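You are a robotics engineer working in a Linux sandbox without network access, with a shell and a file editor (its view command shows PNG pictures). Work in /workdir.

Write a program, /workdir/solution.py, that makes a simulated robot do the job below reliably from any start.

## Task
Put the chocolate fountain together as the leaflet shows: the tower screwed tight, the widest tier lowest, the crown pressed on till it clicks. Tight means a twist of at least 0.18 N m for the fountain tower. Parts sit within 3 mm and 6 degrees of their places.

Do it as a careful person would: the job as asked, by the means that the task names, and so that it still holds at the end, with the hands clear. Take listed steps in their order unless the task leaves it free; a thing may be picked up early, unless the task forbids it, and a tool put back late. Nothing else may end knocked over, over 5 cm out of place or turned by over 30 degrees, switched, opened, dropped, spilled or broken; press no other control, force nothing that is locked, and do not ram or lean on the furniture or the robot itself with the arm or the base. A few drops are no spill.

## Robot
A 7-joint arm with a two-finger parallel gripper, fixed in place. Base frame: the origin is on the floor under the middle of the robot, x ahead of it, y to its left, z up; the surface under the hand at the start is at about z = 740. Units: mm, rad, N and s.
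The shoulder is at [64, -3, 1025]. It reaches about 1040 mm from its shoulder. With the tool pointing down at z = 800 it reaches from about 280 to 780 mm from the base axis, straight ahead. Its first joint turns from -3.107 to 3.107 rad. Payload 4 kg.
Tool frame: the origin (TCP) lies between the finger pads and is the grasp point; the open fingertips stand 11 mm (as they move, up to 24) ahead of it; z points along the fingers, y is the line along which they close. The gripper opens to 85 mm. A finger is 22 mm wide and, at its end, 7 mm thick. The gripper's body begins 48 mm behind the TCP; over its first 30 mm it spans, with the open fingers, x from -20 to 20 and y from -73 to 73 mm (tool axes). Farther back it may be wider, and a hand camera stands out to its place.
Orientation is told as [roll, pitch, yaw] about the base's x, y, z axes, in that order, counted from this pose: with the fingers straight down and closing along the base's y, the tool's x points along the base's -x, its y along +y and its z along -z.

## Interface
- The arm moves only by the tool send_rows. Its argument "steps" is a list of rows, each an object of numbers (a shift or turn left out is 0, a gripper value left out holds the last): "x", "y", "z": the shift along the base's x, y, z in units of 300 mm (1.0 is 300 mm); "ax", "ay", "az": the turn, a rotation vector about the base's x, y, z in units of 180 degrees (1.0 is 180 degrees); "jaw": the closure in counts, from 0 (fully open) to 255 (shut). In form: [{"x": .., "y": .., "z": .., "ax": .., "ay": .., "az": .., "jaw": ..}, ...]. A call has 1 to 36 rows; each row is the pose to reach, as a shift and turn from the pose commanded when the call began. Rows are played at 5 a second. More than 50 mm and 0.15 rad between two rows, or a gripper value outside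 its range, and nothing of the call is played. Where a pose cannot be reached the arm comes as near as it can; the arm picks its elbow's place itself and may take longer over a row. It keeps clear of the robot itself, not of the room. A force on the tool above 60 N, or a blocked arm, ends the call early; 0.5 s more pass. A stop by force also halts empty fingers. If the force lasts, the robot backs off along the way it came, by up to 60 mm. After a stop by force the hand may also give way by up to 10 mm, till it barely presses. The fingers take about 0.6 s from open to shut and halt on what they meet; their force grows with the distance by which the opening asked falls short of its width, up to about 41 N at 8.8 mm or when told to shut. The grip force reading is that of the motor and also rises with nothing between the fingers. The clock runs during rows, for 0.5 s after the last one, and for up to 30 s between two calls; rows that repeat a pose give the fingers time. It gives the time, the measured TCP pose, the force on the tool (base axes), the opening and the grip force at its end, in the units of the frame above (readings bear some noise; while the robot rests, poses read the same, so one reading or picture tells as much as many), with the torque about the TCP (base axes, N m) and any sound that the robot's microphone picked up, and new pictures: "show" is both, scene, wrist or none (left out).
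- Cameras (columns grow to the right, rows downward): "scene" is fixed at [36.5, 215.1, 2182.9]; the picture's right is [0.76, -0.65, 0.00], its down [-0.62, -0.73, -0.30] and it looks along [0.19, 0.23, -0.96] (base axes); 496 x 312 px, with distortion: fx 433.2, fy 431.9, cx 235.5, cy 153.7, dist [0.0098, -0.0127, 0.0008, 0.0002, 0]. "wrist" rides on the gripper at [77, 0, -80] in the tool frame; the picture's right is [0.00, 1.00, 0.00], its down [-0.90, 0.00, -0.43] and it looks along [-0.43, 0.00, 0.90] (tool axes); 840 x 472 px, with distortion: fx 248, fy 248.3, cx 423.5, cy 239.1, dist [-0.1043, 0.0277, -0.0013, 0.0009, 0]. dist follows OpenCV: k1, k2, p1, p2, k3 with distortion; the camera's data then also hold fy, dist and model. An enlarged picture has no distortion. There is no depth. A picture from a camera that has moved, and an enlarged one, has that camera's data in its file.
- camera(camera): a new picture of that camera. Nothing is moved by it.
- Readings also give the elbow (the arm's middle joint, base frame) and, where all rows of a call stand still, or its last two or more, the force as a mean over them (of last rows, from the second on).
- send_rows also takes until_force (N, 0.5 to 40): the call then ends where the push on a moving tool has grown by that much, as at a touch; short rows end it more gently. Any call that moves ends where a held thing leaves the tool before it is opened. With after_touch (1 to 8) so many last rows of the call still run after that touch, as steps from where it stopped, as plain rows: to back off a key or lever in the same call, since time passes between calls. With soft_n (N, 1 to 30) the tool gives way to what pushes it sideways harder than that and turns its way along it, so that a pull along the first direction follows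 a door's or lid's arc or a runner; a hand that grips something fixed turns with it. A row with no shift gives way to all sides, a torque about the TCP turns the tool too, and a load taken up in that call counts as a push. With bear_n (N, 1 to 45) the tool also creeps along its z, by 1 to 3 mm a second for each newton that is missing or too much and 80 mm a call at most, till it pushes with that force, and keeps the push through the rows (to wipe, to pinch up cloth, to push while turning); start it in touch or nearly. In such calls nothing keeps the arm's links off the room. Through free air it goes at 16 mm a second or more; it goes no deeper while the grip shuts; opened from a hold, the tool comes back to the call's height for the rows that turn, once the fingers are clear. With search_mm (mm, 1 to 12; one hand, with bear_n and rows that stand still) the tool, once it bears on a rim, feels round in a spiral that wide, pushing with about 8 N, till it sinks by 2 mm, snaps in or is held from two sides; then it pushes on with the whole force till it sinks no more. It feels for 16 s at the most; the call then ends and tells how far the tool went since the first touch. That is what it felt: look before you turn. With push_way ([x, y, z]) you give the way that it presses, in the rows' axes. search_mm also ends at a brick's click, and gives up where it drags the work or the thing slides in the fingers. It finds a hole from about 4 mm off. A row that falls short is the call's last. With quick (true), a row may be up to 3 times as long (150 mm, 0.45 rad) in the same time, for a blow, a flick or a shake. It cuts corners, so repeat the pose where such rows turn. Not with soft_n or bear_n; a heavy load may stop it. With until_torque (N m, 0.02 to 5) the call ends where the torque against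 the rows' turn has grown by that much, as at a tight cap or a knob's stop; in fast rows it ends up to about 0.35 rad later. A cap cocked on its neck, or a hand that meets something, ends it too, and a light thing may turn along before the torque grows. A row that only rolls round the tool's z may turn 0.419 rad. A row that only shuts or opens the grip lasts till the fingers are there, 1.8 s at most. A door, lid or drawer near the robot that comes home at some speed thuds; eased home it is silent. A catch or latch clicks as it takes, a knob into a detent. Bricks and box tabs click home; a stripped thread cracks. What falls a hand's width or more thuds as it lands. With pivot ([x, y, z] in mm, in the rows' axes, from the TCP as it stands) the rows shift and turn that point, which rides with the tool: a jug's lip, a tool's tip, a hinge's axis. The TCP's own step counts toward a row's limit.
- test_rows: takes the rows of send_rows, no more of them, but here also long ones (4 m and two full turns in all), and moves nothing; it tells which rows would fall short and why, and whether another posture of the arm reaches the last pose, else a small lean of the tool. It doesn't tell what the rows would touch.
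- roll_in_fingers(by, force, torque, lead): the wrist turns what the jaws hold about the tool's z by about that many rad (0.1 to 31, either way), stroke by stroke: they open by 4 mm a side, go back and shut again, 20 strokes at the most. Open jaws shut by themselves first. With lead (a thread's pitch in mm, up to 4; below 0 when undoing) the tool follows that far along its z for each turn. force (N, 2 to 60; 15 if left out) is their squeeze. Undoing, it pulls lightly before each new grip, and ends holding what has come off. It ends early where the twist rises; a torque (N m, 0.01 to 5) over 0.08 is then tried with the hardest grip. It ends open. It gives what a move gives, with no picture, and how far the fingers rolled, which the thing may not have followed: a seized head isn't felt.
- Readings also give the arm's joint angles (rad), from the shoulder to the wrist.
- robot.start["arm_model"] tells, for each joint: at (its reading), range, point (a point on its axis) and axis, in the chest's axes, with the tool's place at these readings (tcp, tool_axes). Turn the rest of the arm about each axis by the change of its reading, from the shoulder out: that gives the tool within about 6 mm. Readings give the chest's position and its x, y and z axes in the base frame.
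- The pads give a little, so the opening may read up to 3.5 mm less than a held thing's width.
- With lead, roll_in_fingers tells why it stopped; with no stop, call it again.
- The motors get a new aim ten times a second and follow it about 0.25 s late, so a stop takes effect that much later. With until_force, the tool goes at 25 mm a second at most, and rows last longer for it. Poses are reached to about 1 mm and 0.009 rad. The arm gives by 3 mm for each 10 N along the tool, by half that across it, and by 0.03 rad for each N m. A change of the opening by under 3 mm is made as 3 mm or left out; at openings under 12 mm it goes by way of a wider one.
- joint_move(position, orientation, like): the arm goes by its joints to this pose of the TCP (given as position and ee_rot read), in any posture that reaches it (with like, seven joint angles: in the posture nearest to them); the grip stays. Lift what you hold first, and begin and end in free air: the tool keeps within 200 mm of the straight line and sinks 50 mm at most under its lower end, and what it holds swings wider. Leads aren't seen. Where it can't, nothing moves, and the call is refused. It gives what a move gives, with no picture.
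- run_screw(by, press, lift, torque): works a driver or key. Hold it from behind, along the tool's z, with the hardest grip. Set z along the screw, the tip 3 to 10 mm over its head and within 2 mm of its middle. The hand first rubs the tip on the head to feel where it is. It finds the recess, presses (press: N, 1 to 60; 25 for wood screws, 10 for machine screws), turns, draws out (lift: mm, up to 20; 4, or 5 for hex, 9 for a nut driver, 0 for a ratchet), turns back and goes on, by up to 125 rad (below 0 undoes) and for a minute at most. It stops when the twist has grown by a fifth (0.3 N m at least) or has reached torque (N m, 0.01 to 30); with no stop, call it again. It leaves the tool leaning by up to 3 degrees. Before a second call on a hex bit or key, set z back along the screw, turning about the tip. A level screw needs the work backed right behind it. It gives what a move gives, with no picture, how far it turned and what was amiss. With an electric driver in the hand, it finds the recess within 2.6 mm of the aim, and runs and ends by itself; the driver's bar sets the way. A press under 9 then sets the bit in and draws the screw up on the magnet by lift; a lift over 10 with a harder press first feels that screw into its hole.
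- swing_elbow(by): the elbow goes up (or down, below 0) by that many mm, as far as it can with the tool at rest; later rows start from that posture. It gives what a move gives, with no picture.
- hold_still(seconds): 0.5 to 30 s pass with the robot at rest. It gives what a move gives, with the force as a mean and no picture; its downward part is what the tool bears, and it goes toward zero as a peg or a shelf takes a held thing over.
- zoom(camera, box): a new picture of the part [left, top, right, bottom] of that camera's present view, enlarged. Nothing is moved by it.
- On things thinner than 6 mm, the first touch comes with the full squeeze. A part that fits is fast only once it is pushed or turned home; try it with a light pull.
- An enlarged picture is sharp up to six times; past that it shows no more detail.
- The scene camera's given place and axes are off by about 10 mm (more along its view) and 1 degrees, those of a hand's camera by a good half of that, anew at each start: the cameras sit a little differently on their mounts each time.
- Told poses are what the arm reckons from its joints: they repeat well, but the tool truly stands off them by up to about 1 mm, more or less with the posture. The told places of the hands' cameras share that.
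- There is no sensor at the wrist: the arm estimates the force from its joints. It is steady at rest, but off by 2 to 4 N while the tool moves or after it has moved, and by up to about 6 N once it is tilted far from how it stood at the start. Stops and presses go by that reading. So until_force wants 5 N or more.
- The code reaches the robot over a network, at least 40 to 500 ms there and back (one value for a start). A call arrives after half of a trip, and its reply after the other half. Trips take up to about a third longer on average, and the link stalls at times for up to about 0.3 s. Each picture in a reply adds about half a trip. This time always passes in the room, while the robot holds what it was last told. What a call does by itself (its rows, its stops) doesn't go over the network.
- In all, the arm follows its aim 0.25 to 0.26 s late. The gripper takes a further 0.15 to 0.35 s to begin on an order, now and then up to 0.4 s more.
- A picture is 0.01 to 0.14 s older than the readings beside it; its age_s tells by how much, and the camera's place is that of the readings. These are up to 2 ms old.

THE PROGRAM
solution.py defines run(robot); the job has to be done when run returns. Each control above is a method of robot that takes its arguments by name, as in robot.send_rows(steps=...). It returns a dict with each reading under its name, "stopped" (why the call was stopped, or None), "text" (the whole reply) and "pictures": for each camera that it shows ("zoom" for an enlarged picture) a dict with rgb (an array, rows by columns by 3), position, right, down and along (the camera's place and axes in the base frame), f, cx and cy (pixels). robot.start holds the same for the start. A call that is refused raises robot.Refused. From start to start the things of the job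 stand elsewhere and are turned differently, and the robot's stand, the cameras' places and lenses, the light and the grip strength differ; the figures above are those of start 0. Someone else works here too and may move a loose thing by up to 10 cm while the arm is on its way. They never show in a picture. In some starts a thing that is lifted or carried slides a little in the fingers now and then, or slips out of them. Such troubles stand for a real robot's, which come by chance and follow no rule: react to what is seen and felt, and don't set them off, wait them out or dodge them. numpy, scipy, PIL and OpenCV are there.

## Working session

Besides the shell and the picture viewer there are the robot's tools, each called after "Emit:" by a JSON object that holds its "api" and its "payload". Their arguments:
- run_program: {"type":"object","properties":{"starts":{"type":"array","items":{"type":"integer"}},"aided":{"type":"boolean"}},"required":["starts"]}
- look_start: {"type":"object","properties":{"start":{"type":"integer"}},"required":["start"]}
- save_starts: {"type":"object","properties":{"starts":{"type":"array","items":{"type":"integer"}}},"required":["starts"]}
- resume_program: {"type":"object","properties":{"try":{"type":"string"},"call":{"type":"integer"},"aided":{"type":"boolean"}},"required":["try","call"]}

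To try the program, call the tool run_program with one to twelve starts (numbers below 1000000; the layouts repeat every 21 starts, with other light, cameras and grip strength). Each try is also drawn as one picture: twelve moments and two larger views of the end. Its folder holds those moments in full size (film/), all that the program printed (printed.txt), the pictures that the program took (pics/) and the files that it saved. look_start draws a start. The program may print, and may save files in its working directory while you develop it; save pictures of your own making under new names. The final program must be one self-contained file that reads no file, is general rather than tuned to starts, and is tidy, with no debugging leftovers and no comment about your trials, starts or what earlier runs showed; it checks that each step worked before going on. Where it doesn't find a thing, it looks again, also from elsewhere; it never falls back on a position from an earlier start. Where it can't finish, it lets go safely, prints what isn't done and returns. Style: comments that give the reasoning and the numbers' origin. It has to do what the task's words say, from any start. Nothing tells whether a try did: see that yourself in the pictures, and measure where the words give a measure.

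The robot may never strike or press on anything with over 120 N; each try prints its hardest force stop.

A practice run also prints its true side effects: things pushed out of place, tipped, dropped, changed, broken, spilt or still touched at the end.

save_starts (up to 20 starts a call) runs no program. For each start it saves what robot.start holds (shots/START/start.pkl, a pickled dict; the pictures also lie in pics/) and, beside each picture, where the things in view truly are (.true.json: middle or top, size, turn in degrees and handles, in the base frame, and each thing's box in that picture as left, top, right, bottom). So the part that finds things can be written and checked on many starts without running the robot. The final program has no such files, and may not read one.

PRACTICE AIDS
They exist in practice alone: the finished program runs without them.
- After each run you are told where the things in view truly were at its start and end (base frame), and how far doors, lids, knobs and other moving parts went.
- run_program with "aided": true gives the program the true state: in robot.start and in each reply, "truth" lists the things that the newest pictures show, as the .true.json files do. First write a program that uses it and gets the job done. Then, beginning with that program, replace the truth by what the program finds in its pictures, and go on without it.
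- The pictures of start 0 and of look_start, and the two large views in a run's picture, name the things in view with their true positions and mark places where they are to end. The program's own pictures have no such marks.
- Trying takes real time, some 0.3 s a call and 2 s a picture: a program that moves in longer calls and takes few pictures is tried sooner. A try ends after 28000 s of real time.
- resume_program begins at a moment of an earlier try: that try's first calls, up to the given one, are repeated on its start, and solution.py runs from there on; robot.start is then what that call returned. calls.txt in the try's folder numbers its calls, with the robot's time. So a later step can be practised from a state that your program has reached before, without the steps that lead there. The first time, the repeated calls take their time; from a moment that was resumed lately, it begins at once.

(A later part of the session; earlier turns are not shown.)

```bash
cd /workdir; wc -l src/*.py; cat src/70_job.py
```

```text
   258 src/10_shapes.py
   249 src/20_vision.py
   404 src/30_finding.py
   195 src/40_arm.py
   275 src/50_planning.py
   161 src/60_scout.py
   520 src/70_job.py
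  2062 total


# --------------------------------------------------------------------------------- the job

# height: of the part's foot over the motor's; guide: what it is threaded onto or into;
# tilts: the grips that leave room for the hand there (degrees between fingers and axis).
Step = namedtuple('Step', 'shape height guide tilts')
TOWER_FOOT, THREAD, PITCH = 94.5, 9.5, 3.0      # screwed home, the tower stands on the ring
ABOVE, BESIDE = (0, 15, -15, 30, -30, 45, 60), (60, 68, 76)
ANY_TILT = ABOVE + (-45, 75, 90)
STEPS = [Step(BOWL, 85.0, MOTOR, None), Step(RING, 88.5, MOTOR, ABOVE),
         Step(TOWER, TOWER_FOOT + THREAD, MOTOR, (60, 75, 90, 45, 105, 0)),
         Step(AUGER, 108.0, TOWER, (0, 15, -15, -30, 75, 90))]      # between these, the camera would look along it
for k, tier in enumerate(TIERS):     # a collar and a sleeve take up 40 mm of the tower between them
    if k:
        STEPS.append(Step(SLEEVE, TOWER_FOOT + 18 + 40 * k, TOWER, BESIDE))
    STEPS.append(Step(tier, TOWER_FOOT + 58 + 40 * k - tier.height, TOWER,
                      BESIDE + (45, 30, 15, 0) if tier is TIERS[-1] else BESIDE))
STEPS.append(Step(CROWN, TOWER_FOOT + 181, TOWER, ABOVE))
TURNING_GRIP = Grip(Body(TOWER, UP * (TOWER.height - 12), -UP), 33.6, 0)      # from above, along the tower

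TOUCH = 7.0       # N; the force reading is off by up to 4 N while the arm moves
TIGHT = 0.3       # N m; well over the 0.18 asked for, and under the 0.45 at which the motor turns along
SEATED = 3.5      # mm; a part that has caught on something stands higher than this
TRIES = 12        # for one part, before the job is given up


class Job:
    def __init__(self, robot):
        self.arm = Arm(robot)
        self.planner = Planner(self.arm)
        self.scout = Scout(self.planner)
        self.steps = list(STEPS)
        self.sure = False           # whether the planner's picture of the table can be trusted
        self.grip = None            # how the present part lies in the fingers
        self.way_out = None         # the free pose from which the hand went in among things
        # A picture that shows nothing usable may upset the sums; that is a setback like any other.
        self.mishaps = Trouble, robot.Refused, ValueError, IndexError, cv2.error

    def seat(self, step):
        """Where the part is to sit, and from how far above that it is lowered."""
        motor = self.planner.built[0]
        seat = Body(step.shape, motor.at(step.height), UP)
        return seat, max(body.top[2] for body in self.planner.built) + 22 - seat.foot[2]

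    # ---- picking up

    def free_spots(self, shape, old=None):
        """The few places on the board, away from the part's old one, where it would have the most room, each
        with the height to lower it from.  The auger stands only in its cup; long parts may also lie."""
        planner, board, spots, axes = self.planner, self.planner.bench.board, [], [UP]
        if shape is AUGER:
            spots, axes = [(Body(AUGER, board.point(*FIXTURES[HOLDER]), UP), HOLDER.height + 20)], []
        if shape.height > 100:          # the tower's wide foot props it up
            axes += [unit(side * board.axes[0] - 0.032 * UP * (shape is TOWER)) for side in (1, -1)]
        places = board.point(*np.meshgrid(np.arange(-300, 301, 30), np.arange(-120, 121, 30))).reshape(-1, 3)
        places = places if old is None else places[np.linalg.norm((places - old.middle)[:, :2], axis=1) > 80]
        out = np.linalg.norm((places - self.arm.shoulder)[:, :2], axis=1)
        for axis in axes:
            spine = places + np.linspace(-0.5, 0.5, 5)[:, None, None] * shape.height * axis
            room = np.min([np.linalg.norm((spine - body.at(h))[..., :2], axis=-1) - body.shape.radius
                           for body in planner.things(old) for h in np.linspace(0, body.shape.height, 5)], (0, 1))
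            free = np.minimum(room, -board.beyond(spine).max((0, 2))) > shape.radius + 10
            # The arm is freest some 600 mm from its shoulder.
            merit = np.where(free, np.minimum(room, shape.radius + 70) - 0.1 * np.abs(out - 600), -np.inf)
            for _ in range(3):
                if np.isfinite(merit.max()):
                    spots.append((planner.bench.rest(shape, places[merit.argmax()], axis), 50.0))
                    merit[np.linalg.norm(places - places[merit.argmax()], axis=1) < 100] = -np.inf
        return spots

    def fetch(self, step):
        """Picks up the part with a grip that also serves at its seat.  Where there is none, the part
        is moved to a free spot instead; and if it is hemmed in, one of its neighbours is."""
        planner, shape = self.planner, step.shape
        bodies = planner.perched or [body for body in planner.loose if body.shape is shape]
        if not bodies:
            raise Trouble('the %s is not to be seen' % shape.name)
        if planner.perched and shape is TOWER:
            self.unscrew(bodies[0])
            return self.lift(30)
        if self.pick_up(bodies, step.tilts, [self.seat(step)]):
            return
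        gaps = [min(body.distance(other.skin()).min() for body in bodies) for other in planner.loose]
        neighbours = [planner.loose[i] for i in np.argsort(gaps) if gaps[i] < 45]
        for mover in bodies + [body for body in neighbours if body.shape is not shape]:
            if self.pick_up([mover], ANY_TILT):
                return self.set_down(mover)
        self.scout.misses += bodies
        raise Trouble('there is no room to grip the %s' % shape.name)

    def pick_up(self, bodies, tilts, seats=None):
        """Lifts the handiest of the like bodies, with a grip that serves at one of the seats or else
        at a free spot.  Tells whether there was such a grip."""
        planner, shape, choices = self.planner, bodies[0].shape, []
        grips = list(wall_grips() if shape is BOWL else round_grips(shape, tilts))
        for body in bodies:
            cost, choice = planner.choose_grip(body, grips, seats or self.free_spots(shape, body))
            choices.append((cost + 5 * repeats(body, self.scout.misses), choice, body))
        cost, choice, body = min(choices, key=lambda c: c[0])
        if choice is None:
            return False
        log('grip', shape.name, bool(seats), cost, 'tilt', np.degrees(np.arctan2(choice[0].held.axis[0], -choice[0].held.axis[2])), choice[0].held.foot, 'open', choice[1])  # DEV
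        # High enough to come out of the auger's cup, or off the stack if it has caught there.
        height = 60 if shape.height > 100 else 35
        if any(body is other for other in planner.perched):
            height = max(other.top[2] for other in planner.built) + 22 - body.foot[2]
        self.take(body, *choice)
        self.lift(max(height, 25))
        return True

    def take(self, body, grip, opening, plan):
        """Looks at the part twice on the way in, and shuts the fingers on it."""
        arm, planner, misses, first = self.arm, self.planner, self.scout.misses, body
        # From so close, a part that is really there matches by over 0.6, and a chance find by under 0.5.
        least = 0.5 if repeats(body, misses) else 0.56
        misses.append(body)
        arm.set_gap(opening)
        planner.go(plan)
        views, others = [], planner.things(body)
        for distance in (22, 0):
            views.append(arm.look(body.skin(), 14))
            seen = best_fit(body, views, others, slack=(4, 4, 2), lean=0.05)
            log('  seen', show(seen.body), 'moved', seen.body.middle - body.middle, seen.match, seen.marks, seen.shown)  # DEV
            dbg('take', views[-1:], [seen.body], others)  # DEV
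            if seen.match < least:
                raise Trouble('the %s is no longer where it was' % body.shape.name)
            planner.replace(body, seen.body)
            body = seen.body
            R = turn_onto(first.axis, body.axis) @ plan.R
            p = body.foot - R @ grip.held.foot
            if distance:
                if (np.linalg.norm(p - plan.p + STAND_OFF * way_in(plan.R)) > 3
                        and planner.plan_pick(body, grip, opening, poses=(p[None], R[None])).cost == np.inf):
                    misses.pop()
                    raise Moved('the %s has moved' % body.shape.name)
                self.way_out = arm.p, arm.R
            if not self.feel_toward(p + distance * way_in(R), R, 10 if distance else 3, 3):
                planner.bumps.append((p, R))
                misses.pop()
                raise Trouble('the fingers met something on their way to the %s' % body.shape.name)
        arm.set_gap(grip.shut)
        log('  gap', arm.gap, arm.reply['grip_force'], arm.reply['wrist_force'])  # DEV
        self.grip = grip._replace(held=body.seen_from(arm.p, arm.R))
        planner.replace(body)
        self.check_held()
        misses.pop()

    def feel_toward(self, p, R, stride, within):
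        """Goes toward the pose till something is felt, and tells whether it came that near.  The
        force estimate jumps where a joint changes its direction, so a touch counts if it is felt twice."""
        arm, last = self.arm, np.inf
        while True:
            stopped = arm.line(p, R, stride=stride, until_force=TOUCH)
            left = np.linalg.norm(arm.p - p)
            if stopped: log('  touch', arm.reply['stopped'][:40], arm.p - p, arm.reply['wrist_force'], arm.reply['torque'])  # DEV
            if not stopped or left < within:
                return True
            if left > last - 2 or 'force' not in arm.reply['stopped']:
                return False
            last, stride = left, min(stride, 2)

    def lift(self, height):
        """Lifts the part and looks how it hangs.  If that is askew, it is put back for a new grip."""
        arm, planner, low = self.arm, self.planner, self.arm.p
        self.pull_up(low + planner.plan_lift(height, self.grip.held))
        log('  lifted', self.arm.p - self.way_out[0] + STAND_OFF * way_in(self.arm.R))  # DEV
        try:
            self.measure_held(0.45)
        except Trouble:
            if self.holds():
                planner.bumps.append((low, arm.R))
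                self.feel_toward(low, arm.R, 3, 0)
                self.give_up_grip()
            raise
        self.way_out = None

    def pull_up(self, p):
        """A part that sticks would take the motor along, or whatever holds it; so it is let go instead."""
        arm, low = self.arm, self.arm.p
        if not self.feel_toward(p, arm.R, 5, 3) and self.holds():
            arm.line(low, stride=3, until_force=TOUCH)
            raise Trouble('the %s sticks fast' % self.give_up_grip().name)

    def give_up_grip(self):
        """Opens the fingers, and gives the part's shape.  Till it is found again, the part is taken to
        be in its seat if it was over the stack, and else to stand right below."""
        arm, planner = self.arm, self.planner
        left, seat = self.grip.held.moved(arm.p, arm.R), self.seat(self.steps[0])[0]
        if left.shape is seat.shape and np.hypot(*(left.foot - seat.foot)[:2]) < 30:
            planner.perched = [seat]
        else:
            planner.lost.append(planner.bench.rest(left.shape, left.middle, left.axis))
        arm.set_gap(min(max(self.grip.width, arm.gap) + RELEASE, 85))
        self.grip = None
        return left.shape

    def holds(self):
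        """The pads give, so the opening reads up to 3.5 mm short."""
        grip, arm = self.grip, self.arm
        return (grip is not None and not arm.slipped
                and max(grip.width - 6, grip.shut + 0.8, 1.5) < arm.gap < grip.width + 4)

    def check_held(self):
        if not self.holds():
            raise Trouble('the %s is not in the fingers' % self.grip.held.shape.name)

    def measure_held(self, least=0.3):
        """The part settles, and may slide or swivel between the pads, but it stays midway between
        them.  Gives how far its foot has strayed since it was last measured."""
        arm, built = self.arm, self.planner.built
        self.check_held()
        view = arm.look(self.grip.held.moved(arm.p, arm.R).skin(), 12)
        body = self.grip.held.moved(arm.p, arm.R)
        seen = best_fit(body, [view], built, slack=(3, 2, 3), lean=(0.03, 0.08, 0.03), axes=arm.R)
        if seen.match < 0.6:
            # The pads act as a hinge, and the part may have slid out along them as well.
            pads = arm.p + (tip_ahead(arm.gap) - 8) * arm.R[:, 2]
            swings = [body.seen_from(pads, np.eye(3)).moved(pads, turn(0.06 * k * arm.R[:, 1])) for k in range(-15, 16)]
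            # A pose that shows little of the part, or shows it end on, could match by chance.
            enough = 0.5 * view.span(body, built)
            swings = [other for other in swings if view.span(other, built) >= enough]
            swung = max((slide(other, view, 15, built, level=False) for other in swings), key=lambda t: t[0])[1]
            swung = swung._replace(foot=swung.foot + arm.R[:, 1] * ((body.middle - swung.middle) @ arm.R[:, 1]))
            wider = max((best_fit(start, [view], built, slack=(9, 2, 9), lean=(0.05, lean, 0.05), axes=arm.R, tries=24)
                         for start, lean in ((body, 0.3), (swung, 0.1))), key=lambda f: f.match)
            log('  wider', seen.match, wider.match)  # DEV
            if wider.match > seen.match + 0.08 and view.span(wider.body, built) >= enough:
                seen = wider
        # What the picture doesn't tell would drift from look to look; so a new place has to match better.
        still = fit(body, [view], built, slack=(0.01,) * 3, lean=1e-4)
        seen = still if still.match > seen.match - 0.02 else seen
        held = seen.body.seen_from(arm.p, arm.R)
        log('  held', held.foot - self.grip.held.foot, np.degrees(np.cross(self.grip.held.axis, held.axis)), 'y', held.middle[1], held.axis[1], seen.match, seen.marks)  # DEV
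        dbg('held', [view], [seen.body], self.planner.built)  # DEV
        if seen.match < least:
            raise Trouble('the %s lies askew in the fingers' % body.shape.name)
        self.grip = self.grip._replace(held=held)
        return np.linalg.norm(seen.body.foot - body.foot)

    # ---- putting on

    def pose_for(self, seat):
        """The pose nearest to the present one at which the held part would sit there."""
        R = turn_onto(self.arm.R @ self.grip.held.axis, seat.axis) @ self.arm.R
        return seat.foot - R @ self.grip.held.foot, R

    def carry_to(self, seats, shorts=(3,), least=0.3):
        """Takes the part to rise mm over the handiest of the seats (body, rise), and gives that one.
        shorts: how far above its seat the hand may meet something, the lesser preferred."""
        planner = self.planner
        if not seats:
            raise NoWay('there is no free place on the board')
        for _ in range(3):
            plans = [(planner.plan_place(*seat, self.grip, self.arm.q, short), seat, short)
                     for seat in seats for short in shorts]
            plan, seat, _ = min(plans, key=lambda p: p[0].cost + p[2])
            planner.go(plan, self.grip.held)
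            if self.measure_held(least) < 5:
                break
        return seat

    def lower(self, p, R, height):
        """Down to the pose and on till something is felt; slowly where the part meets its guide
        and its seat, as a stop takes a quarter of a second."""
        for above, stride, within in ((max(height - 38, 14), 2, 0), (14, 5, 0), (-6, 1.5, 6 + SEATED)):
            if self.arm.p[2] - p[2] > above + 2 and not self.feel_toward(p + above * UP, R, stride, within):
                break
        log('  down', (self.arm.reply['stopped'] or 'NO TOUCH')[:30], self.arm.p - p)  # DEV

    def let_go(self):
        """Opens and draws back; gives the part as it was left."""
        arm = self.arm
        body = self.grip.held.moved(arm.p, arm.R)
        arm.set_gap(min(self.grip.width + RELEASE, 85))
        arm.line(arm.p - 45 * arm.R[:, 2], stride=12)
        self.grip = self.way_out = None
        return body

    def set_down(self, old=None):
        """Stands the held part on a free spot of the board, even if it is not well seen in the fingers."""
        spot, rise = self.carry_to(self.free_spots(self.grip.held.shape, old), shorts=(3, 15), least=0)
        p, R = self.pose_for(spot)
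        self.way_out = p + rise * UP, R
        self.lower(p, R, rise)
        self.check_held()
        body = self.let_go()
        self.planner.loose.append(self.planner.bench.rest(body.shape, body.middle, spot.axis))

    def sight_guide(self, step):
        """Measures where the stud or the tower stands, and comes back."""
        arm, planner = self.arm, self.planner
        guide = next(body for body in planner.built if body.shape is step.guide)
        rest = [body for body in planner.built if body is not guide]
        home = Plan(0, arm.p, arm.R, arm.q)
        views = self.scout.sight(guide, rest, self.grip.held)
        seen = best_fit(guide, views, rest, slack=(3, 3, 1.5), lean=0.005)
        log('  guide', seen.body.top - guide.top, seen.match, seen.marks)  # DEV
        dbg('guide', views, [seen.body], rest)  # DEV
        if seen.match < 0.35:
            raise Trouble('the motor is no longer where it was')
        planner.shift_stack(seen.body.top - guide.top)
        planner.go(home, self.grip.held)

    def put_on(self, step):
        """Threads the held part onto its guide.  It is let go only once it is felt to touch at its
        seat's height; if it catches higher up, it is lifted, measured anew and then felt in."""
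        arm = self.arm
        self.carry_to([self.seat(step)])
        self.sight_guide(step)
        seat, rise = self.seat(step)
        # The fingertips stand out below the ring, and the auger may slide along in the fingers unseen.
        # But once the one is on the stud all round, or the other in the tower, it slides the rest by itself.
        play = 12.0 if step.shape in (RING, AUGER) else SEATED
        arm.heard = ''
        for attempt in range(3):
            self.measure_held()
            p, R = self.pose_for(seat)
            self.way_out = p + rise * UP, R
            arm.line(p + (rise - 8) * UP, R, stride=4)
            truth(self, step.shape)  # DEV
            self.lower(p, R, rise)
            if attempt and arm.p[2] - p[2] > play and self.holds():
                arm.rows([(arm.p, arm.R)] * 5, bear_n=9, search_mm=4, push_way=[0, 0, -1])
                log('  search', arm.reply['stopped'], arm.p - p)  # DEV
                self.lower(np.r_[arm.p[:2], p[2]], arm.R, arm.p[2] - p[2])
            self.check_held()
            if step.shape is not AUGER:         # which the tower hides by now
                self.measure_held()
            part = self.grip.held.moved(arm.p, arm.R)
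            off, cocked = part.foot - seat.foot, RING.radius * np.hypot(*part.axis[:2]) * (step.shape is RING)
            log('  part off', off, 'tilt', np.degrees(angle(arm.R @ self.grip.held.axis, UP)))  # DEV
            if -play - 1 < off[2] < play - cocked and np.hypot(*off[:2]) < 5:
                if step.shape is CROWN:
                    self.press_home()
                self.planner.perched = [self.let_go()]
                return
            truth(self, step.shape)  # DEV
            self.pull_up(self.way_out[0] * UP + arm.p * (1 - UP))
        raise Trouble('the %s does not go down to its seat' % step.shape.name)

    def press_home(self):
        """Each further mm adds 3 N.  The crown clicks under 10 N, and slides in the fingers from 25."""
        arm = self.arm
        for _ in range(7):
            if 'snap' in arm.heard or 'click' in arm.heard:
                return
            arm.rows([(arm.p - 1.2 * UP, arm.R)] * 3)
            log('  press', arm.reply['wrist_force'], arm.heard)  # DEV
        raise Trouble('the crown does not click')

    def screw_home(self, tower):
        """The tower stands on its thread's start; it is taken anew from above and turned till it is tight."""
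        arm, tight = self.arm, False
        self.take(tower, TURNING_GRIP, 60, self.planner.plan_pick(tower, TURNING_GRIP, 60))
        for _ in range(5):          # the thread takes some 20 rad
            arm.note(arm.robot.roll_in_fingers(by=10, force=25, torque=TIGHT, lead=PITCH))
            log('  rolled', arm.reply['fingers rolled'], arm.reply['stopped'], arm.p)  # DEV
            tight = 'torque' in (arm.reply['stopped'] or '')
            if tight:
                break
        self.planner.perched = [self.let_go()]
        if not tight:
            raise Trouble('the tower does not get tight')

    def unscrew(self, tower):
        """A tower that has jammed on its thread is turned back till it comes off in the fingers."""
        arm = self.arm
        self.take(tower, TURNING_GRIP, 60, self.planner.plan_pick(tower, TURNING_GRIP, 60))
        for _ in range(4):
            arm.note(arm.robot.roll_in_fingers(by=-10, force=25, torque=0.42, lead=-PITCH))
            log('  unrolled', arm.reply['fingers rolled'], arm.reply['stopped'], arm.p, arm.gap)  # DEV
            if self.holds():
                return arm.set_gap(0)
        self.planner.perched = [self.let_go()]
        raise Trouble('the tower does not come off its thread')

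    def find_on_stack(self, step, views, least):
        """Looks for the part on the stack's axis, at its seat or caught higher up, and notes it as perched."""
        planner, (seat, rise) = self.planner, self.seat(step)
        seen = best_fit(seat, views, planner.built, slack=(1.5, 1.5, 5), lean=0.03, tries=8)
        if seen.match < least:
            fits = [fit(seat._replace(foot=seat.foot + h * UP), views, planner.built, (3, 3, 3), 0.08)
                    for h in np.arange(-THREAD, rise - 15, 4)]
            if step.shape is RING:          # it may hang cocked on the stud
                fits.append(best_fit(max(fits, key=lambda f: f.merit).body, views, planner.built, (3, 3, 5), 0.25))
            # The collars and the tower's own rims match a sleeve at many heights, so this asks for more.
            seen, least = max(fits, key=lambda f: f.merit), 0.72 if step.shape is SLEEVE else 0.55
        log('  on stack', seen.body.foot - seat.foot, np.degrees(angle(seen.body.axis, UP)), seen.match, seen.marks, seen.shown)  # DEV
        dbg('check', views, [seen.body], planner.built)  # DEV
        truth(self, step.shape)  # DEV
        if seen.match >= least:
            planner.perched = [seen.body]
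        return seen.match >= least

    def confirm(self, step):
        """Ticks off the perched part if it sits as it should, and tells so; the tower is screwed home first."""
        planner, seat = self.planner, self.seat(step)[0]
        if step.shape is TOWER and planner.perched[0].foot[2] < seat.foot[2] + SEATED:
            self.screw_home(planner.perched[0])
            seat = seat._replace(foot=seat.foot - THREAD * UP)
            if not self.find_on_stack(step._replace(height=TOWER_FOOT), self.scout.sight(seat, planner.built), 0.5):
                raise Trouble('the tower is not to be seen on the motor')
            # The motor may have slid a little under the twist, and the tower shows where to.
            tower = planner.perched[0]
            planner.shift_stack(tower.foot - seat.foot)
            planner.perched, seat = [tower], seat._replace(foot=np.r_[tower.foot[:2], seat.foot[2]])
        part = planner.perched[0]
        off = part.foot - seat.foot
        if (max(abs(off[2]), np.hypot(*off[:2])) < SEATED and angle(part.axis, UP) < 0.12
                and (step.shape is not CROWN or 'snap' in self.arm.heard)):
            planner.perched = []
            planner.built.append(seat)
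            self.steps.pop(0)
        return not planner.perched

    # ---- the whole

    def advance(self, step):
        if self.grip is None:
            self.fetch(step)
        elif self.grip.held.shape is not step.shape:
            self.set_down()
        if self.grip is None:
            return
        try:
            self.put_on(step)
        except NoWay:           # it has shifted in the fingers, so that this grip no longer serves
            return self.set_down()
        # It is looked at from where the hand is and, if that leaves doubt, from two sides.
        seat = self.seat(step)[0]
        if not (self.find_on_stack(step, [self.arm.look(seat.skin(), 14)], 0.45) and self.confirm(step)
                or self.find_on_stack(step, self.scout.sight(seat, self.planner.built), 0.6) and self.confirm(step)):
            raise Trouble('the %s is not seen to sit right' % step.shape.name)

    def back_off(self):
        """Out from among things by the way that the hand came, with the fingers open unless they hold;
        and further up if it is still close to any."""
        arm, planner = self.arm, self.planner
        if self.grip is not None and not self.holds():
            self.give_up_grip()
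        pose, self.way_out, held = self.way_out, None, self.grip and self.grip.held
        if pose is not None:
            arm.line(*pose, stride=6, until_force=20)
        if planner.surveyed and planner.bit_gaps(arm.p, arm.R, held)[0].min() < 8:
            self.feel_toward(arm.p + planner.plan_lift(60, held), arm.R, 5, 3)

    def take_stock(self, tries):
        """At the start and after a setback nothing is taken for granted: the stack and the parts
        are looked for, from further places and with less doubt while any is missing."""
        planner, scout, step = self.planner, self.scout, self.steps[0]
        if not planner.built:
            scout.get_bearings()
        if self.grip is not None:
            scout.find_stack(scout.sweep(SURVEY_ROUNDS[0], self.grip.held))
            if tries > 2:
                self.set_down()
            return
        self.arm.set_gap(85)
        views, wanted = [], [later.shape for later in self.steps]
        for places, least in zip(SURVEY_ROUNDS, (0.45, 0.42, 0.37)):
            views += scout.sweep(places)
            missing = scout.find_parts(views, wanted, least)
            if places is SURVEY_ROUNDS[0]:
                if (step.shape in missing and tries > 1
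                        and self.find_on_stack(step, scout.sight(self.seat(step)[0], planner.built), 0.72)):
                    missing.remove(step.shape)
                    wanted.remove(step.shape)
                else:
                    planner.perched = []
            if not missing:
                break
        if planner.perched:
            self.confirm(step)

    def run(self):
        tries = 0
        while self.steps and tries < TRIES:
            step, left, tries = self.steps[0], len(self.steps), tries + 1
            try:
                if not self.sure:
                    checkpoint(self, step.shape.name)  # DEV
                    self.back_off()
                    self.take_stock(tries)
                    self.sure = True
                if len(self.steps) == left:
                    checkpoint(self, step.shape.name)  # DEV
                    self.advance(step)
            except self.mishaps as trouble:
                print('Setback: %s.' % trouble)
                if not isinstance(trouble, Trouble): import traceback; print('Could not', traceback.format_exc())  # DEV
                truth(self, None)  # DEV
                self.sure = self.sure and isinstance(trouble, Moved)
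            tries = tries if len(self.steps) == left else 0
        self.finish()

    def finish(self):
        """Leaves nothing in the fingers and the hand clear, and tells what is not done."""
        arm = self.arm
        for attempt in range(4):
            try:
                self.back_off()
                if self.planner.surveyed:
                    self.scout.sweep(SURVEY_ROUNDS[0][:1], self.grip and self.grip.held)
                if self.grip is None:
                    break
                if attempt < 2:
                    self.set_down()
                else:           # no free spot can be reached, so it is stood on whatever is below
                    self.feel_toward(arm.p + UP * (TABLE_Z - self.grip.held.moved(arm.p, arm.R).lowest()), arm.R, 5, 0)
                    self.planner.lost.append(self.let_go())
            except self.mishaps as trouble:
                print('Could not draw back: %s.' % trouble)
        checkpoint(self, 'end')  # DEV
        left = ', '.join(step.shape.name for step in self.steps)
        print('Not done: ' + left if left else 'The fountain is together.')


def run(robot):
    Job(robot).run()
```

```bash
cd /workdir; cat src/50_planning.py
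```

```text
# -------------------------------------------------------------------------------- planning

class Grip(namedtuple('Grip', 'held width cost')):
    """held: the part in the tool's frame; width: what the fingers close on."""

    @property
    def shut(self):
        """The opening to ask for: the hardest grip, save that this would squash the rubber ring oval."""
        return self.width - 4.5 if self.held.shape is RING else 0.0


Plan = namedtuple('Plan', 'cost p R q')
HAND_MARGIN, LINK_MARGIN = 28.0, 10.0      # kept clear on the way; joint moves stray by less
RELEASE = 14.0                             # the fingers open by this much to let go, and so stay clear of neighbours

# Where a part may be gripped round its axis: from, to (heights), the width there, and the lowest
# height that a fingertip may have without touching the skirt or what the part is set on.
BANDS = {RING: [(0, 6, 48, -3), (0, 6, 48, 2.2)], SLEEVE: [(0, 22, 42, 2.5)], CROWN: [(20, 28, 58, 3)],
         AUGER: [(180, 202, 14, 182)] + [(h - 20, h + 20, 22, 0) for h in (100, 135, 65, 30)],
         TOWER: [(h - 20, h + 20, 34, 0) for h in (100, 75, 125, 150, 60, 170)] + [(5, 38, 44, 0)],
         **{tier: [(tier.height - 14.5, tier.height, 44.4, tier.height - 13.5)] for tier in TIERS}}


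def round_grips(shape, tilts):
    """Grips with the part's axis between the pads, at a tilt (degrees) to the fingers; a positive
    tilt has the camera on the part's upper side."""
    for rank, (low, high, width, floor) in enumerate(BANDS[shape]):
        for tilt, depth, extra in itertools.product(np.radians(tilts), (11, 6), (0, 4)):
            sin, cos = np.sin(tilt), np.cos(tilt)
            height = max((low + high) / 2, floor + 11 * abs(sin) + depth * cos) + extra
            # The longer the line of contact, the less the part can swivel between the pads.
            along = np.linspace(low, high, 21) - height
            share = np.mean((np.abs(along * sin) < 11) & (-along * cos < depth))
            if share > 0.2 and (depth == 11 or abs(sin) > 0.7) and (not extra or high - low < 30):
                axis = np.array([sin, 0, -cos])
                held = Body(shape, UP * (tip_ahead(width) - depth) - height * axis, axis)
                # The foot of a long part has to find its seat, so the camera had better see it.
                edges = View.planned(np.zeros(3), np.eye(3), width).edges_of(held)[0]
                blind = shape.height > 100 and not ((edges - held.foot) @ axis < 15).any()
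                # A long part that is held over 15 mm from its centre of mass may swivel in a weak grip.
                lever = max(abs(height - 0.44 * shape.height) - 15, 0) / 20 * (shape is TOWER)
                yield Grip(held, width, 2 * (1 - share) + 0.15 * rank + 0.7 * (depth < 11) + blind + lever)


def wall_grips():
    """The bowl is wider than the hand opens, so its wall is pinched, 22 mm down from the rim."""
    rim, down = np.array([91.0, 0, 41.2]), unit([-26.2, 0, -40.5])
    for swivel, side in itertools.product((0, -0.3, 0.3, -0.55, 0.55), (1, -1)):
        R = tool_axes(down, np.array([0, side, 0])) @ turn([0, swivel, 0])
        p = rim + (22 - 10 * abs(swivel)) * down - tip_ahead(4) * R[:, 2]
        yield Grip(Body(BOWL, np.zeros(3), UP).seen_from(p, R), 4.0, 2 * abs(swivel))


def poses_onto(body, held, count=36):
    """All round the body's axis: the tool poses at which the held part would be that body."""
    R = turn(np.outer(np.arange(count) * 2 * np.pi / count, body.axis)) @ turn_onto(held.axis, body.axis)
    return body.foot - R @ held.foot, R


def way_in(R):
    """The direction from which the open fingers come: as near to from above as their plane allows."""
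    return unit(UP - R[..., 1] * R[..., 2, 1:2])


def penalty(clear, least, ample):
    return np.where(clear < least, np.inf, 2 * np.maximum((ample - clear) / (ample - least), 0) ** 2)


class Planner:
    """Knows where everything stands, and picks poses and ways that keep clear of it."""

    def __init__(self, arm):
        self.arm, self.bench = arm, None
        self.loose, self.built = [], []
        self.perched = []           # a part on the stack that is not yet known to sit right
        self.lost = []              # a part that has fallen, where it is guessed to be till it is found
        self.surveyed = False
        self.bumps = []             # grip poses that failed: the hand met something, or the part swivelled

    def things(self, but=None):
        return [body for body in self.loose + self.built + self.perched + self.lost + self.bench.fixtures()
                if body is not but]

    def replace(self, body, *news):
        for bodies in (self.loose, self.perched):
            bodies[:] = [new for old in bodies for new in (news if old is body else [old])]

    def shift_stack(self, shift):
        for bodies in (self.built, self.perched):
            bodies[:] = [body._replace(foot=body.foot + shift * [1, 1, 0]) for body in bodies]

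    def to_room(self, points):
        """Distance to the leaflet and to the walls that may rise just beyond the table's ends."""
        if self.bench is None:
            return np.full(points.shape[:-1], np.inf)
        return np.minimum(WALL_GAP - self.bench.table.beyond(points)[..., 0], self.bench.to_leaflet(points))

    def to_things(self, points, but=None):
        """Distance to the table and what is on it.  Before the survey, nothing is taller than the auger."""
        if not self.surveyed:
            return points[..., 2] - BOARD_Z - AUGER.height
        clear = self.bench.to_floor(points)
        for body in self.things(but):
            near = np.square(points - body.middle).sum(-1) < (body.shape.size + NEAR) ** 2
            if near.any():
                clear[near] = np.minimum(clear[near], body.distance(points[near]))
        return clear

    def hand_gaps(self, points, but=None):
        """Distances to the things, the room, and the robot's own mast and column (110 mm in radius)."""
        column = np.linalg.norm(points[..., :2] - self.arm.shoulder[:2], axis=-1) - 110
        return np.stack([self.to_things(points, but), self.to_room(points), np.minimum(to_mast(points), column)])

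    def hand_room(self, points, but=None):
        return self.hand_gaps(points, but).min(0)

    def link_room(self, links):
        return (np.minimum(self.to_things(links), self.to_room(links)) - LINK_RADII).min(-1)

    def hand_cost(self, p, R, gap, but=None):
        """The pads may pass close by things; the rest of the hand is less well known."""
        balls = hand_balls(gap)
        pads = self.hand_room(placed(pad_points(gap), p, R), but).min(-1)
        rest = (self.hand_room(placed(balls[:, :3], p, R)) - balls[:, 3]).min(-1)
        return penalty(pads, 1.2, 6) + penalty(rest, 2, 22)

    def held_cost(self, p, R, held):
        return 0.0 if held is None else penalty(self.hand_room(placed(held.skin(20), p, R)).min(-1), 12, 20)

    def bend(self, held):
        """While it holds something, the arm will not swing its wrist through the straight."""
        return 0 if held is None else np.sign(self.arm.q[5])

    def best(self, stops, R, extra=0.0, gaps=(85,), but=None, bend=0, start=None, travel=0.15):
        """The cheapest of many candidates.  Each is an orientation and a few stops along a straight
        move, all reached in one posture; the plan is for the first stop.  travel: the cost of a
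        radian from the posture start, which is the present one unless given."""
        cost = 0
        for p in stops:
            q, more, links = self.arm.postures(p, R, bend)
            cost = np.maximum(cost, more + penalty(self.link_room(links), 15, 60))
            first = q if p is stops[0] else first
            cost[np.abs(q - first).max(-1) > 1.3] = np.inf
        cost = cost + travel * np.abs(first - (self.arm.q if start is None else start)).sum(-1)
        kind, cost = cost.argmin(0), cost.min(0) + extra
        for p, gap in zip(stops[::-1], (list(gaps) * len(stops))[len(stops) - 1::-1]):
            live = np.isfinite(cost)
            if live.any():
                cost[live] += self.hand_cost(p[live], R[live], gap, but) / len(stops) * 2
        i = cost.argmin()
        return Plan(cost[i], stops[0][i], R[i], first[kind[i], i])

    def plan_pick(self, body, grip, opening, bend=0, poses=None):
        p, R = poses or poses_onto(body, grip.held)
        # The pads must close level enough not to scoop the part up, and the hand stays above it.
        extra = np.where((np.abs(R[:, 2, 1]) < 0.75) & (R[:, 2, 2] < 0.1), 1.5 * R[:, 2, 1] ** 2, np.inf)
        for place, axes in self.bumps:
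            extra += 4 * ((np.linalg.norm(p - place, axis=1) < 20) & (np.linalg.norm(R - axes, axis=(1, 2)) < 0.5))
        stops = [p + d * way_in(R) for d in (STAND_OFF, 25, 12, 0, 0)]
        return self.best(stops, R, extra, [opening] * 4 + [grip.width], body, bend)

    def plan_place(self, seat, rise, grip, start, short=0.0):
        """The part comes down onto its seat from rise mm above it.  The last (short) mm are left to
        the sense of touch; the ring, which is thinner than a fingertip, is always let go a little early."""
        p, R = poses_onto(seat, grip.held)
        stops = [p + UP * height for height in np.linspace(rise, short + 5 * (seat.shape is RING), 4)]
        gaps = [grip.width] * 3 + [min(grip.width + RELEASE, 85)] * 2
        return self.best(stops + [stops[-1] - 30 * R[..., 2]], R, 0.0, gaps, bend=np.sign(start[5]), start=start)

    def choose_grip(self, body, grips, seats):
        """The grip that serves best both where the part lies and at one of the seats (body, rise)."""
        best = np.inf, None
        for grip in sorted(grips, key=lambda g: g.cost):
            if grip.cost > best[0]:
                break
            for play, bend in itertools.product((18, 9), (1, -1)):
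                pick = self.plan_pick(body, grip, grip.width + play, bend)
                cost = grip.cost + pick.cost + 1.2 * (play < 18)
                for seat, rise in seats if cost < best[0] else ():
                    total = cost + self.plan_place(seat, rise, grip, pick.q).cost
                    if total < best[0]:
                        best = total, (grip, grip.width + play, pick)
        return best

    def bit_gaps(self, p, R, held):
        """For tool poses: the gaps of each bit of the hand and of what it holds."""
        points = np.vstack([pad_points(self.arm.gap)] + ([] if held is None else [held.skin(20)]))
        balls = np.vstack([hand_balls(self.arm.gap), np.c_[points, np.zeros(len(points))]])
        return self.hand_gaps(placed(balls[:, :3], p, R)) - balls[:, 3]

    def plan_lift(self, height, held):
        """The shift that lifts the part: straight up, unless it would brush what stands beside or over it."""
        shifts = height * np.vstack([UP, UP + 0.5 * heading(np.arange(8) * np.pi / 4)])
        clear = [self.bit_gaps(self.arm.p + np.linspace(0.3 * shift, shift, 6), self.arm.R, held).min()
                 for shift in shifts]
        return shifts[np.argmax(np.minimum(clear, 6) + np.r_[3, [0] * 8])]

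    def clearances(self, q, held):
        """For postures: the TCP, the tool's axes, the gaps of the hand's bits, and the links' clearance."""
        arm = self.arm
        p, R, joints = arm.forward(q)
        links = arm.shoulder + link_centres(joints[:, 3] - arm.shoulder, joints[:, 5] - arm.shoulder)
        room = np.minimum(self.link_room(links) - 15, (to_mast(links) - LINK_RADII).min(-1))
        return p, R, self.bit_gaps(p, R, held), room

    def way_is_clear(self, start, end, held, first, last):
        """Checks the straight line between two postures.  The margins taper off toward the first
        and the last posture of a route, which may be close to things; but only a bit of the hand
        that is nearer than 6 mm there may be so on the way, and only to the same kind of thing."""
        p, R, hand, links = self.clearances(np.linspace(start, end, int(np.abs(end - start).max() / 0.05) + 3), held)
        gone = np.r_[0, np.cumsum(np.linalg.norm(np.diff(p, axis=0), axis=1))]
        margin, least = HAND_MARGIN, LINK_MARGIN
        for i in [0] * first + [-1] * last:
            there = hand[:, [i]]
            there = np.minimum(np.maximum(there.min(-1, keepdims=True) - 3, 5), there - 1.5)
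            margin, least = np.minimum(margin, there + 0.07 * np.abs(gone - gone[i])[:, None]), min(least, links[i] - 2)
        upright = held is None or (R @ held.axis)[:, 2].min() > min((R @ held.axis)[[0, -1], 2]) - 0.5
        return (hand > margin).all() and links.min() > least and upright

    def waypoints(self, p, R, q, held, strays):
        """Clear postures round a pose: higher, further back, further in, turned straight out from
        the shoulder, and so many strays that are drawn at random."""
        draw = np.random.default_rng(strays).standard_normal
        steps = combinations((0, 70, 150, 240, 330), (0, 70), (0, 120))
        places = p + steps @ [UP, -R[:, 2], unit((self.arm.shoulder + [250, 250, 0] - p) * [1, 1, 0])]
        turned = leaning(np.arctan2(*(p - self.arm.shoulder)[1::-1]), 0.2)
        qs, cost, _ = self.arm.postures(
            np.vstack([places, places[8:], p + 150 * UP + 110 * draw((strays, 3))]),
            np.concatenate([[R] * 20 + [turned] * 12, turn(0.5 * draw((strays + 1, 3)))[1:] @ R]), self.bend(held))
        kind = (0.2 * cost + np.abs(qs - q).sum(-1)).argmin(0)
        qs = np.array([q] + [qs[k, i] for i, k in enumerate(kind) if np.isfinite(cost[k, i])])
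        _, _, hand, links = self.clearances(qs, held)
        return list(qs[(hand.min((0, 2)) > HAND_MARGIN) & (links > LINK_MARGIN)])

    def route(self, plan, held=None):
        """The shortest chain of postures to the plan's.  Legs are checked only once they are wanted."""
        arm = self.arm
        if self.way_is_clear(arm.q, plan.q, held, True, True):
            return [plan.q]
        for strays in (0, 40, 120):
            nodes = np.array([arm.q] + self.waypoints(arm.p, arm.R, arm.q, held, strays)
                             + self.waypoints(*plan[1:], held, strays) + [plan.q])
            lengths = np.linalg.norm((nodes[:, None] - nodes) * [1, 1, 0.5, 1, 0.5, 0.5, 0.3], axis=-1) ** 1.2 + 0.25
            if held is not None:        # in case it slips, a part is carried well inside the table's edges
                p, R, _ = arm.forward(nodes)
                lengths += np.maximum(self.bench.table.beyond(p + R @ held.middle).max(-1) + 130, 0) / 100
            checked = set()
            for _ in range(250 + 5 * strays):
                before = dijkstra(lengths, indices=0, return_predecessors=True)[1]
                if before[-1] < 0:
                    break
                path = [len(nodes) - 1]
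                while path[0]:
                    path.insert(0, before[path[0]])
                for leg in zip(path, path[1:]):
                    first, last = not leg[0], bool(leg[1] == path[-1])
                    if leg not in checked and not self.way_is_clear(*nodes[list(leg)], held, first, last):
                        lengths[leg] = np.inf
                        break
                    checked.add(leg)
                else:
                    if strays: log('  strays', strays, _)  # DEV
                    return nodes[path[1:]]
        raise NoWay('there is no clear way for the arm')

    def go(self, plan, held=None):
        if not np.isfinite(plan.cost):
            raise NoWay('the place is out of reach')
        *vias, end = self.route(plan, held)
        if held is not None and vias: log('  route', len(vias), np.abs(np.diff([self.arm.q] + vias + [end], axis=0)).sum(0))  # DEV
        for q in vias:
            self.arm.swing(q)
        self.arm.swing(end, (plan.p, plan.R))
```

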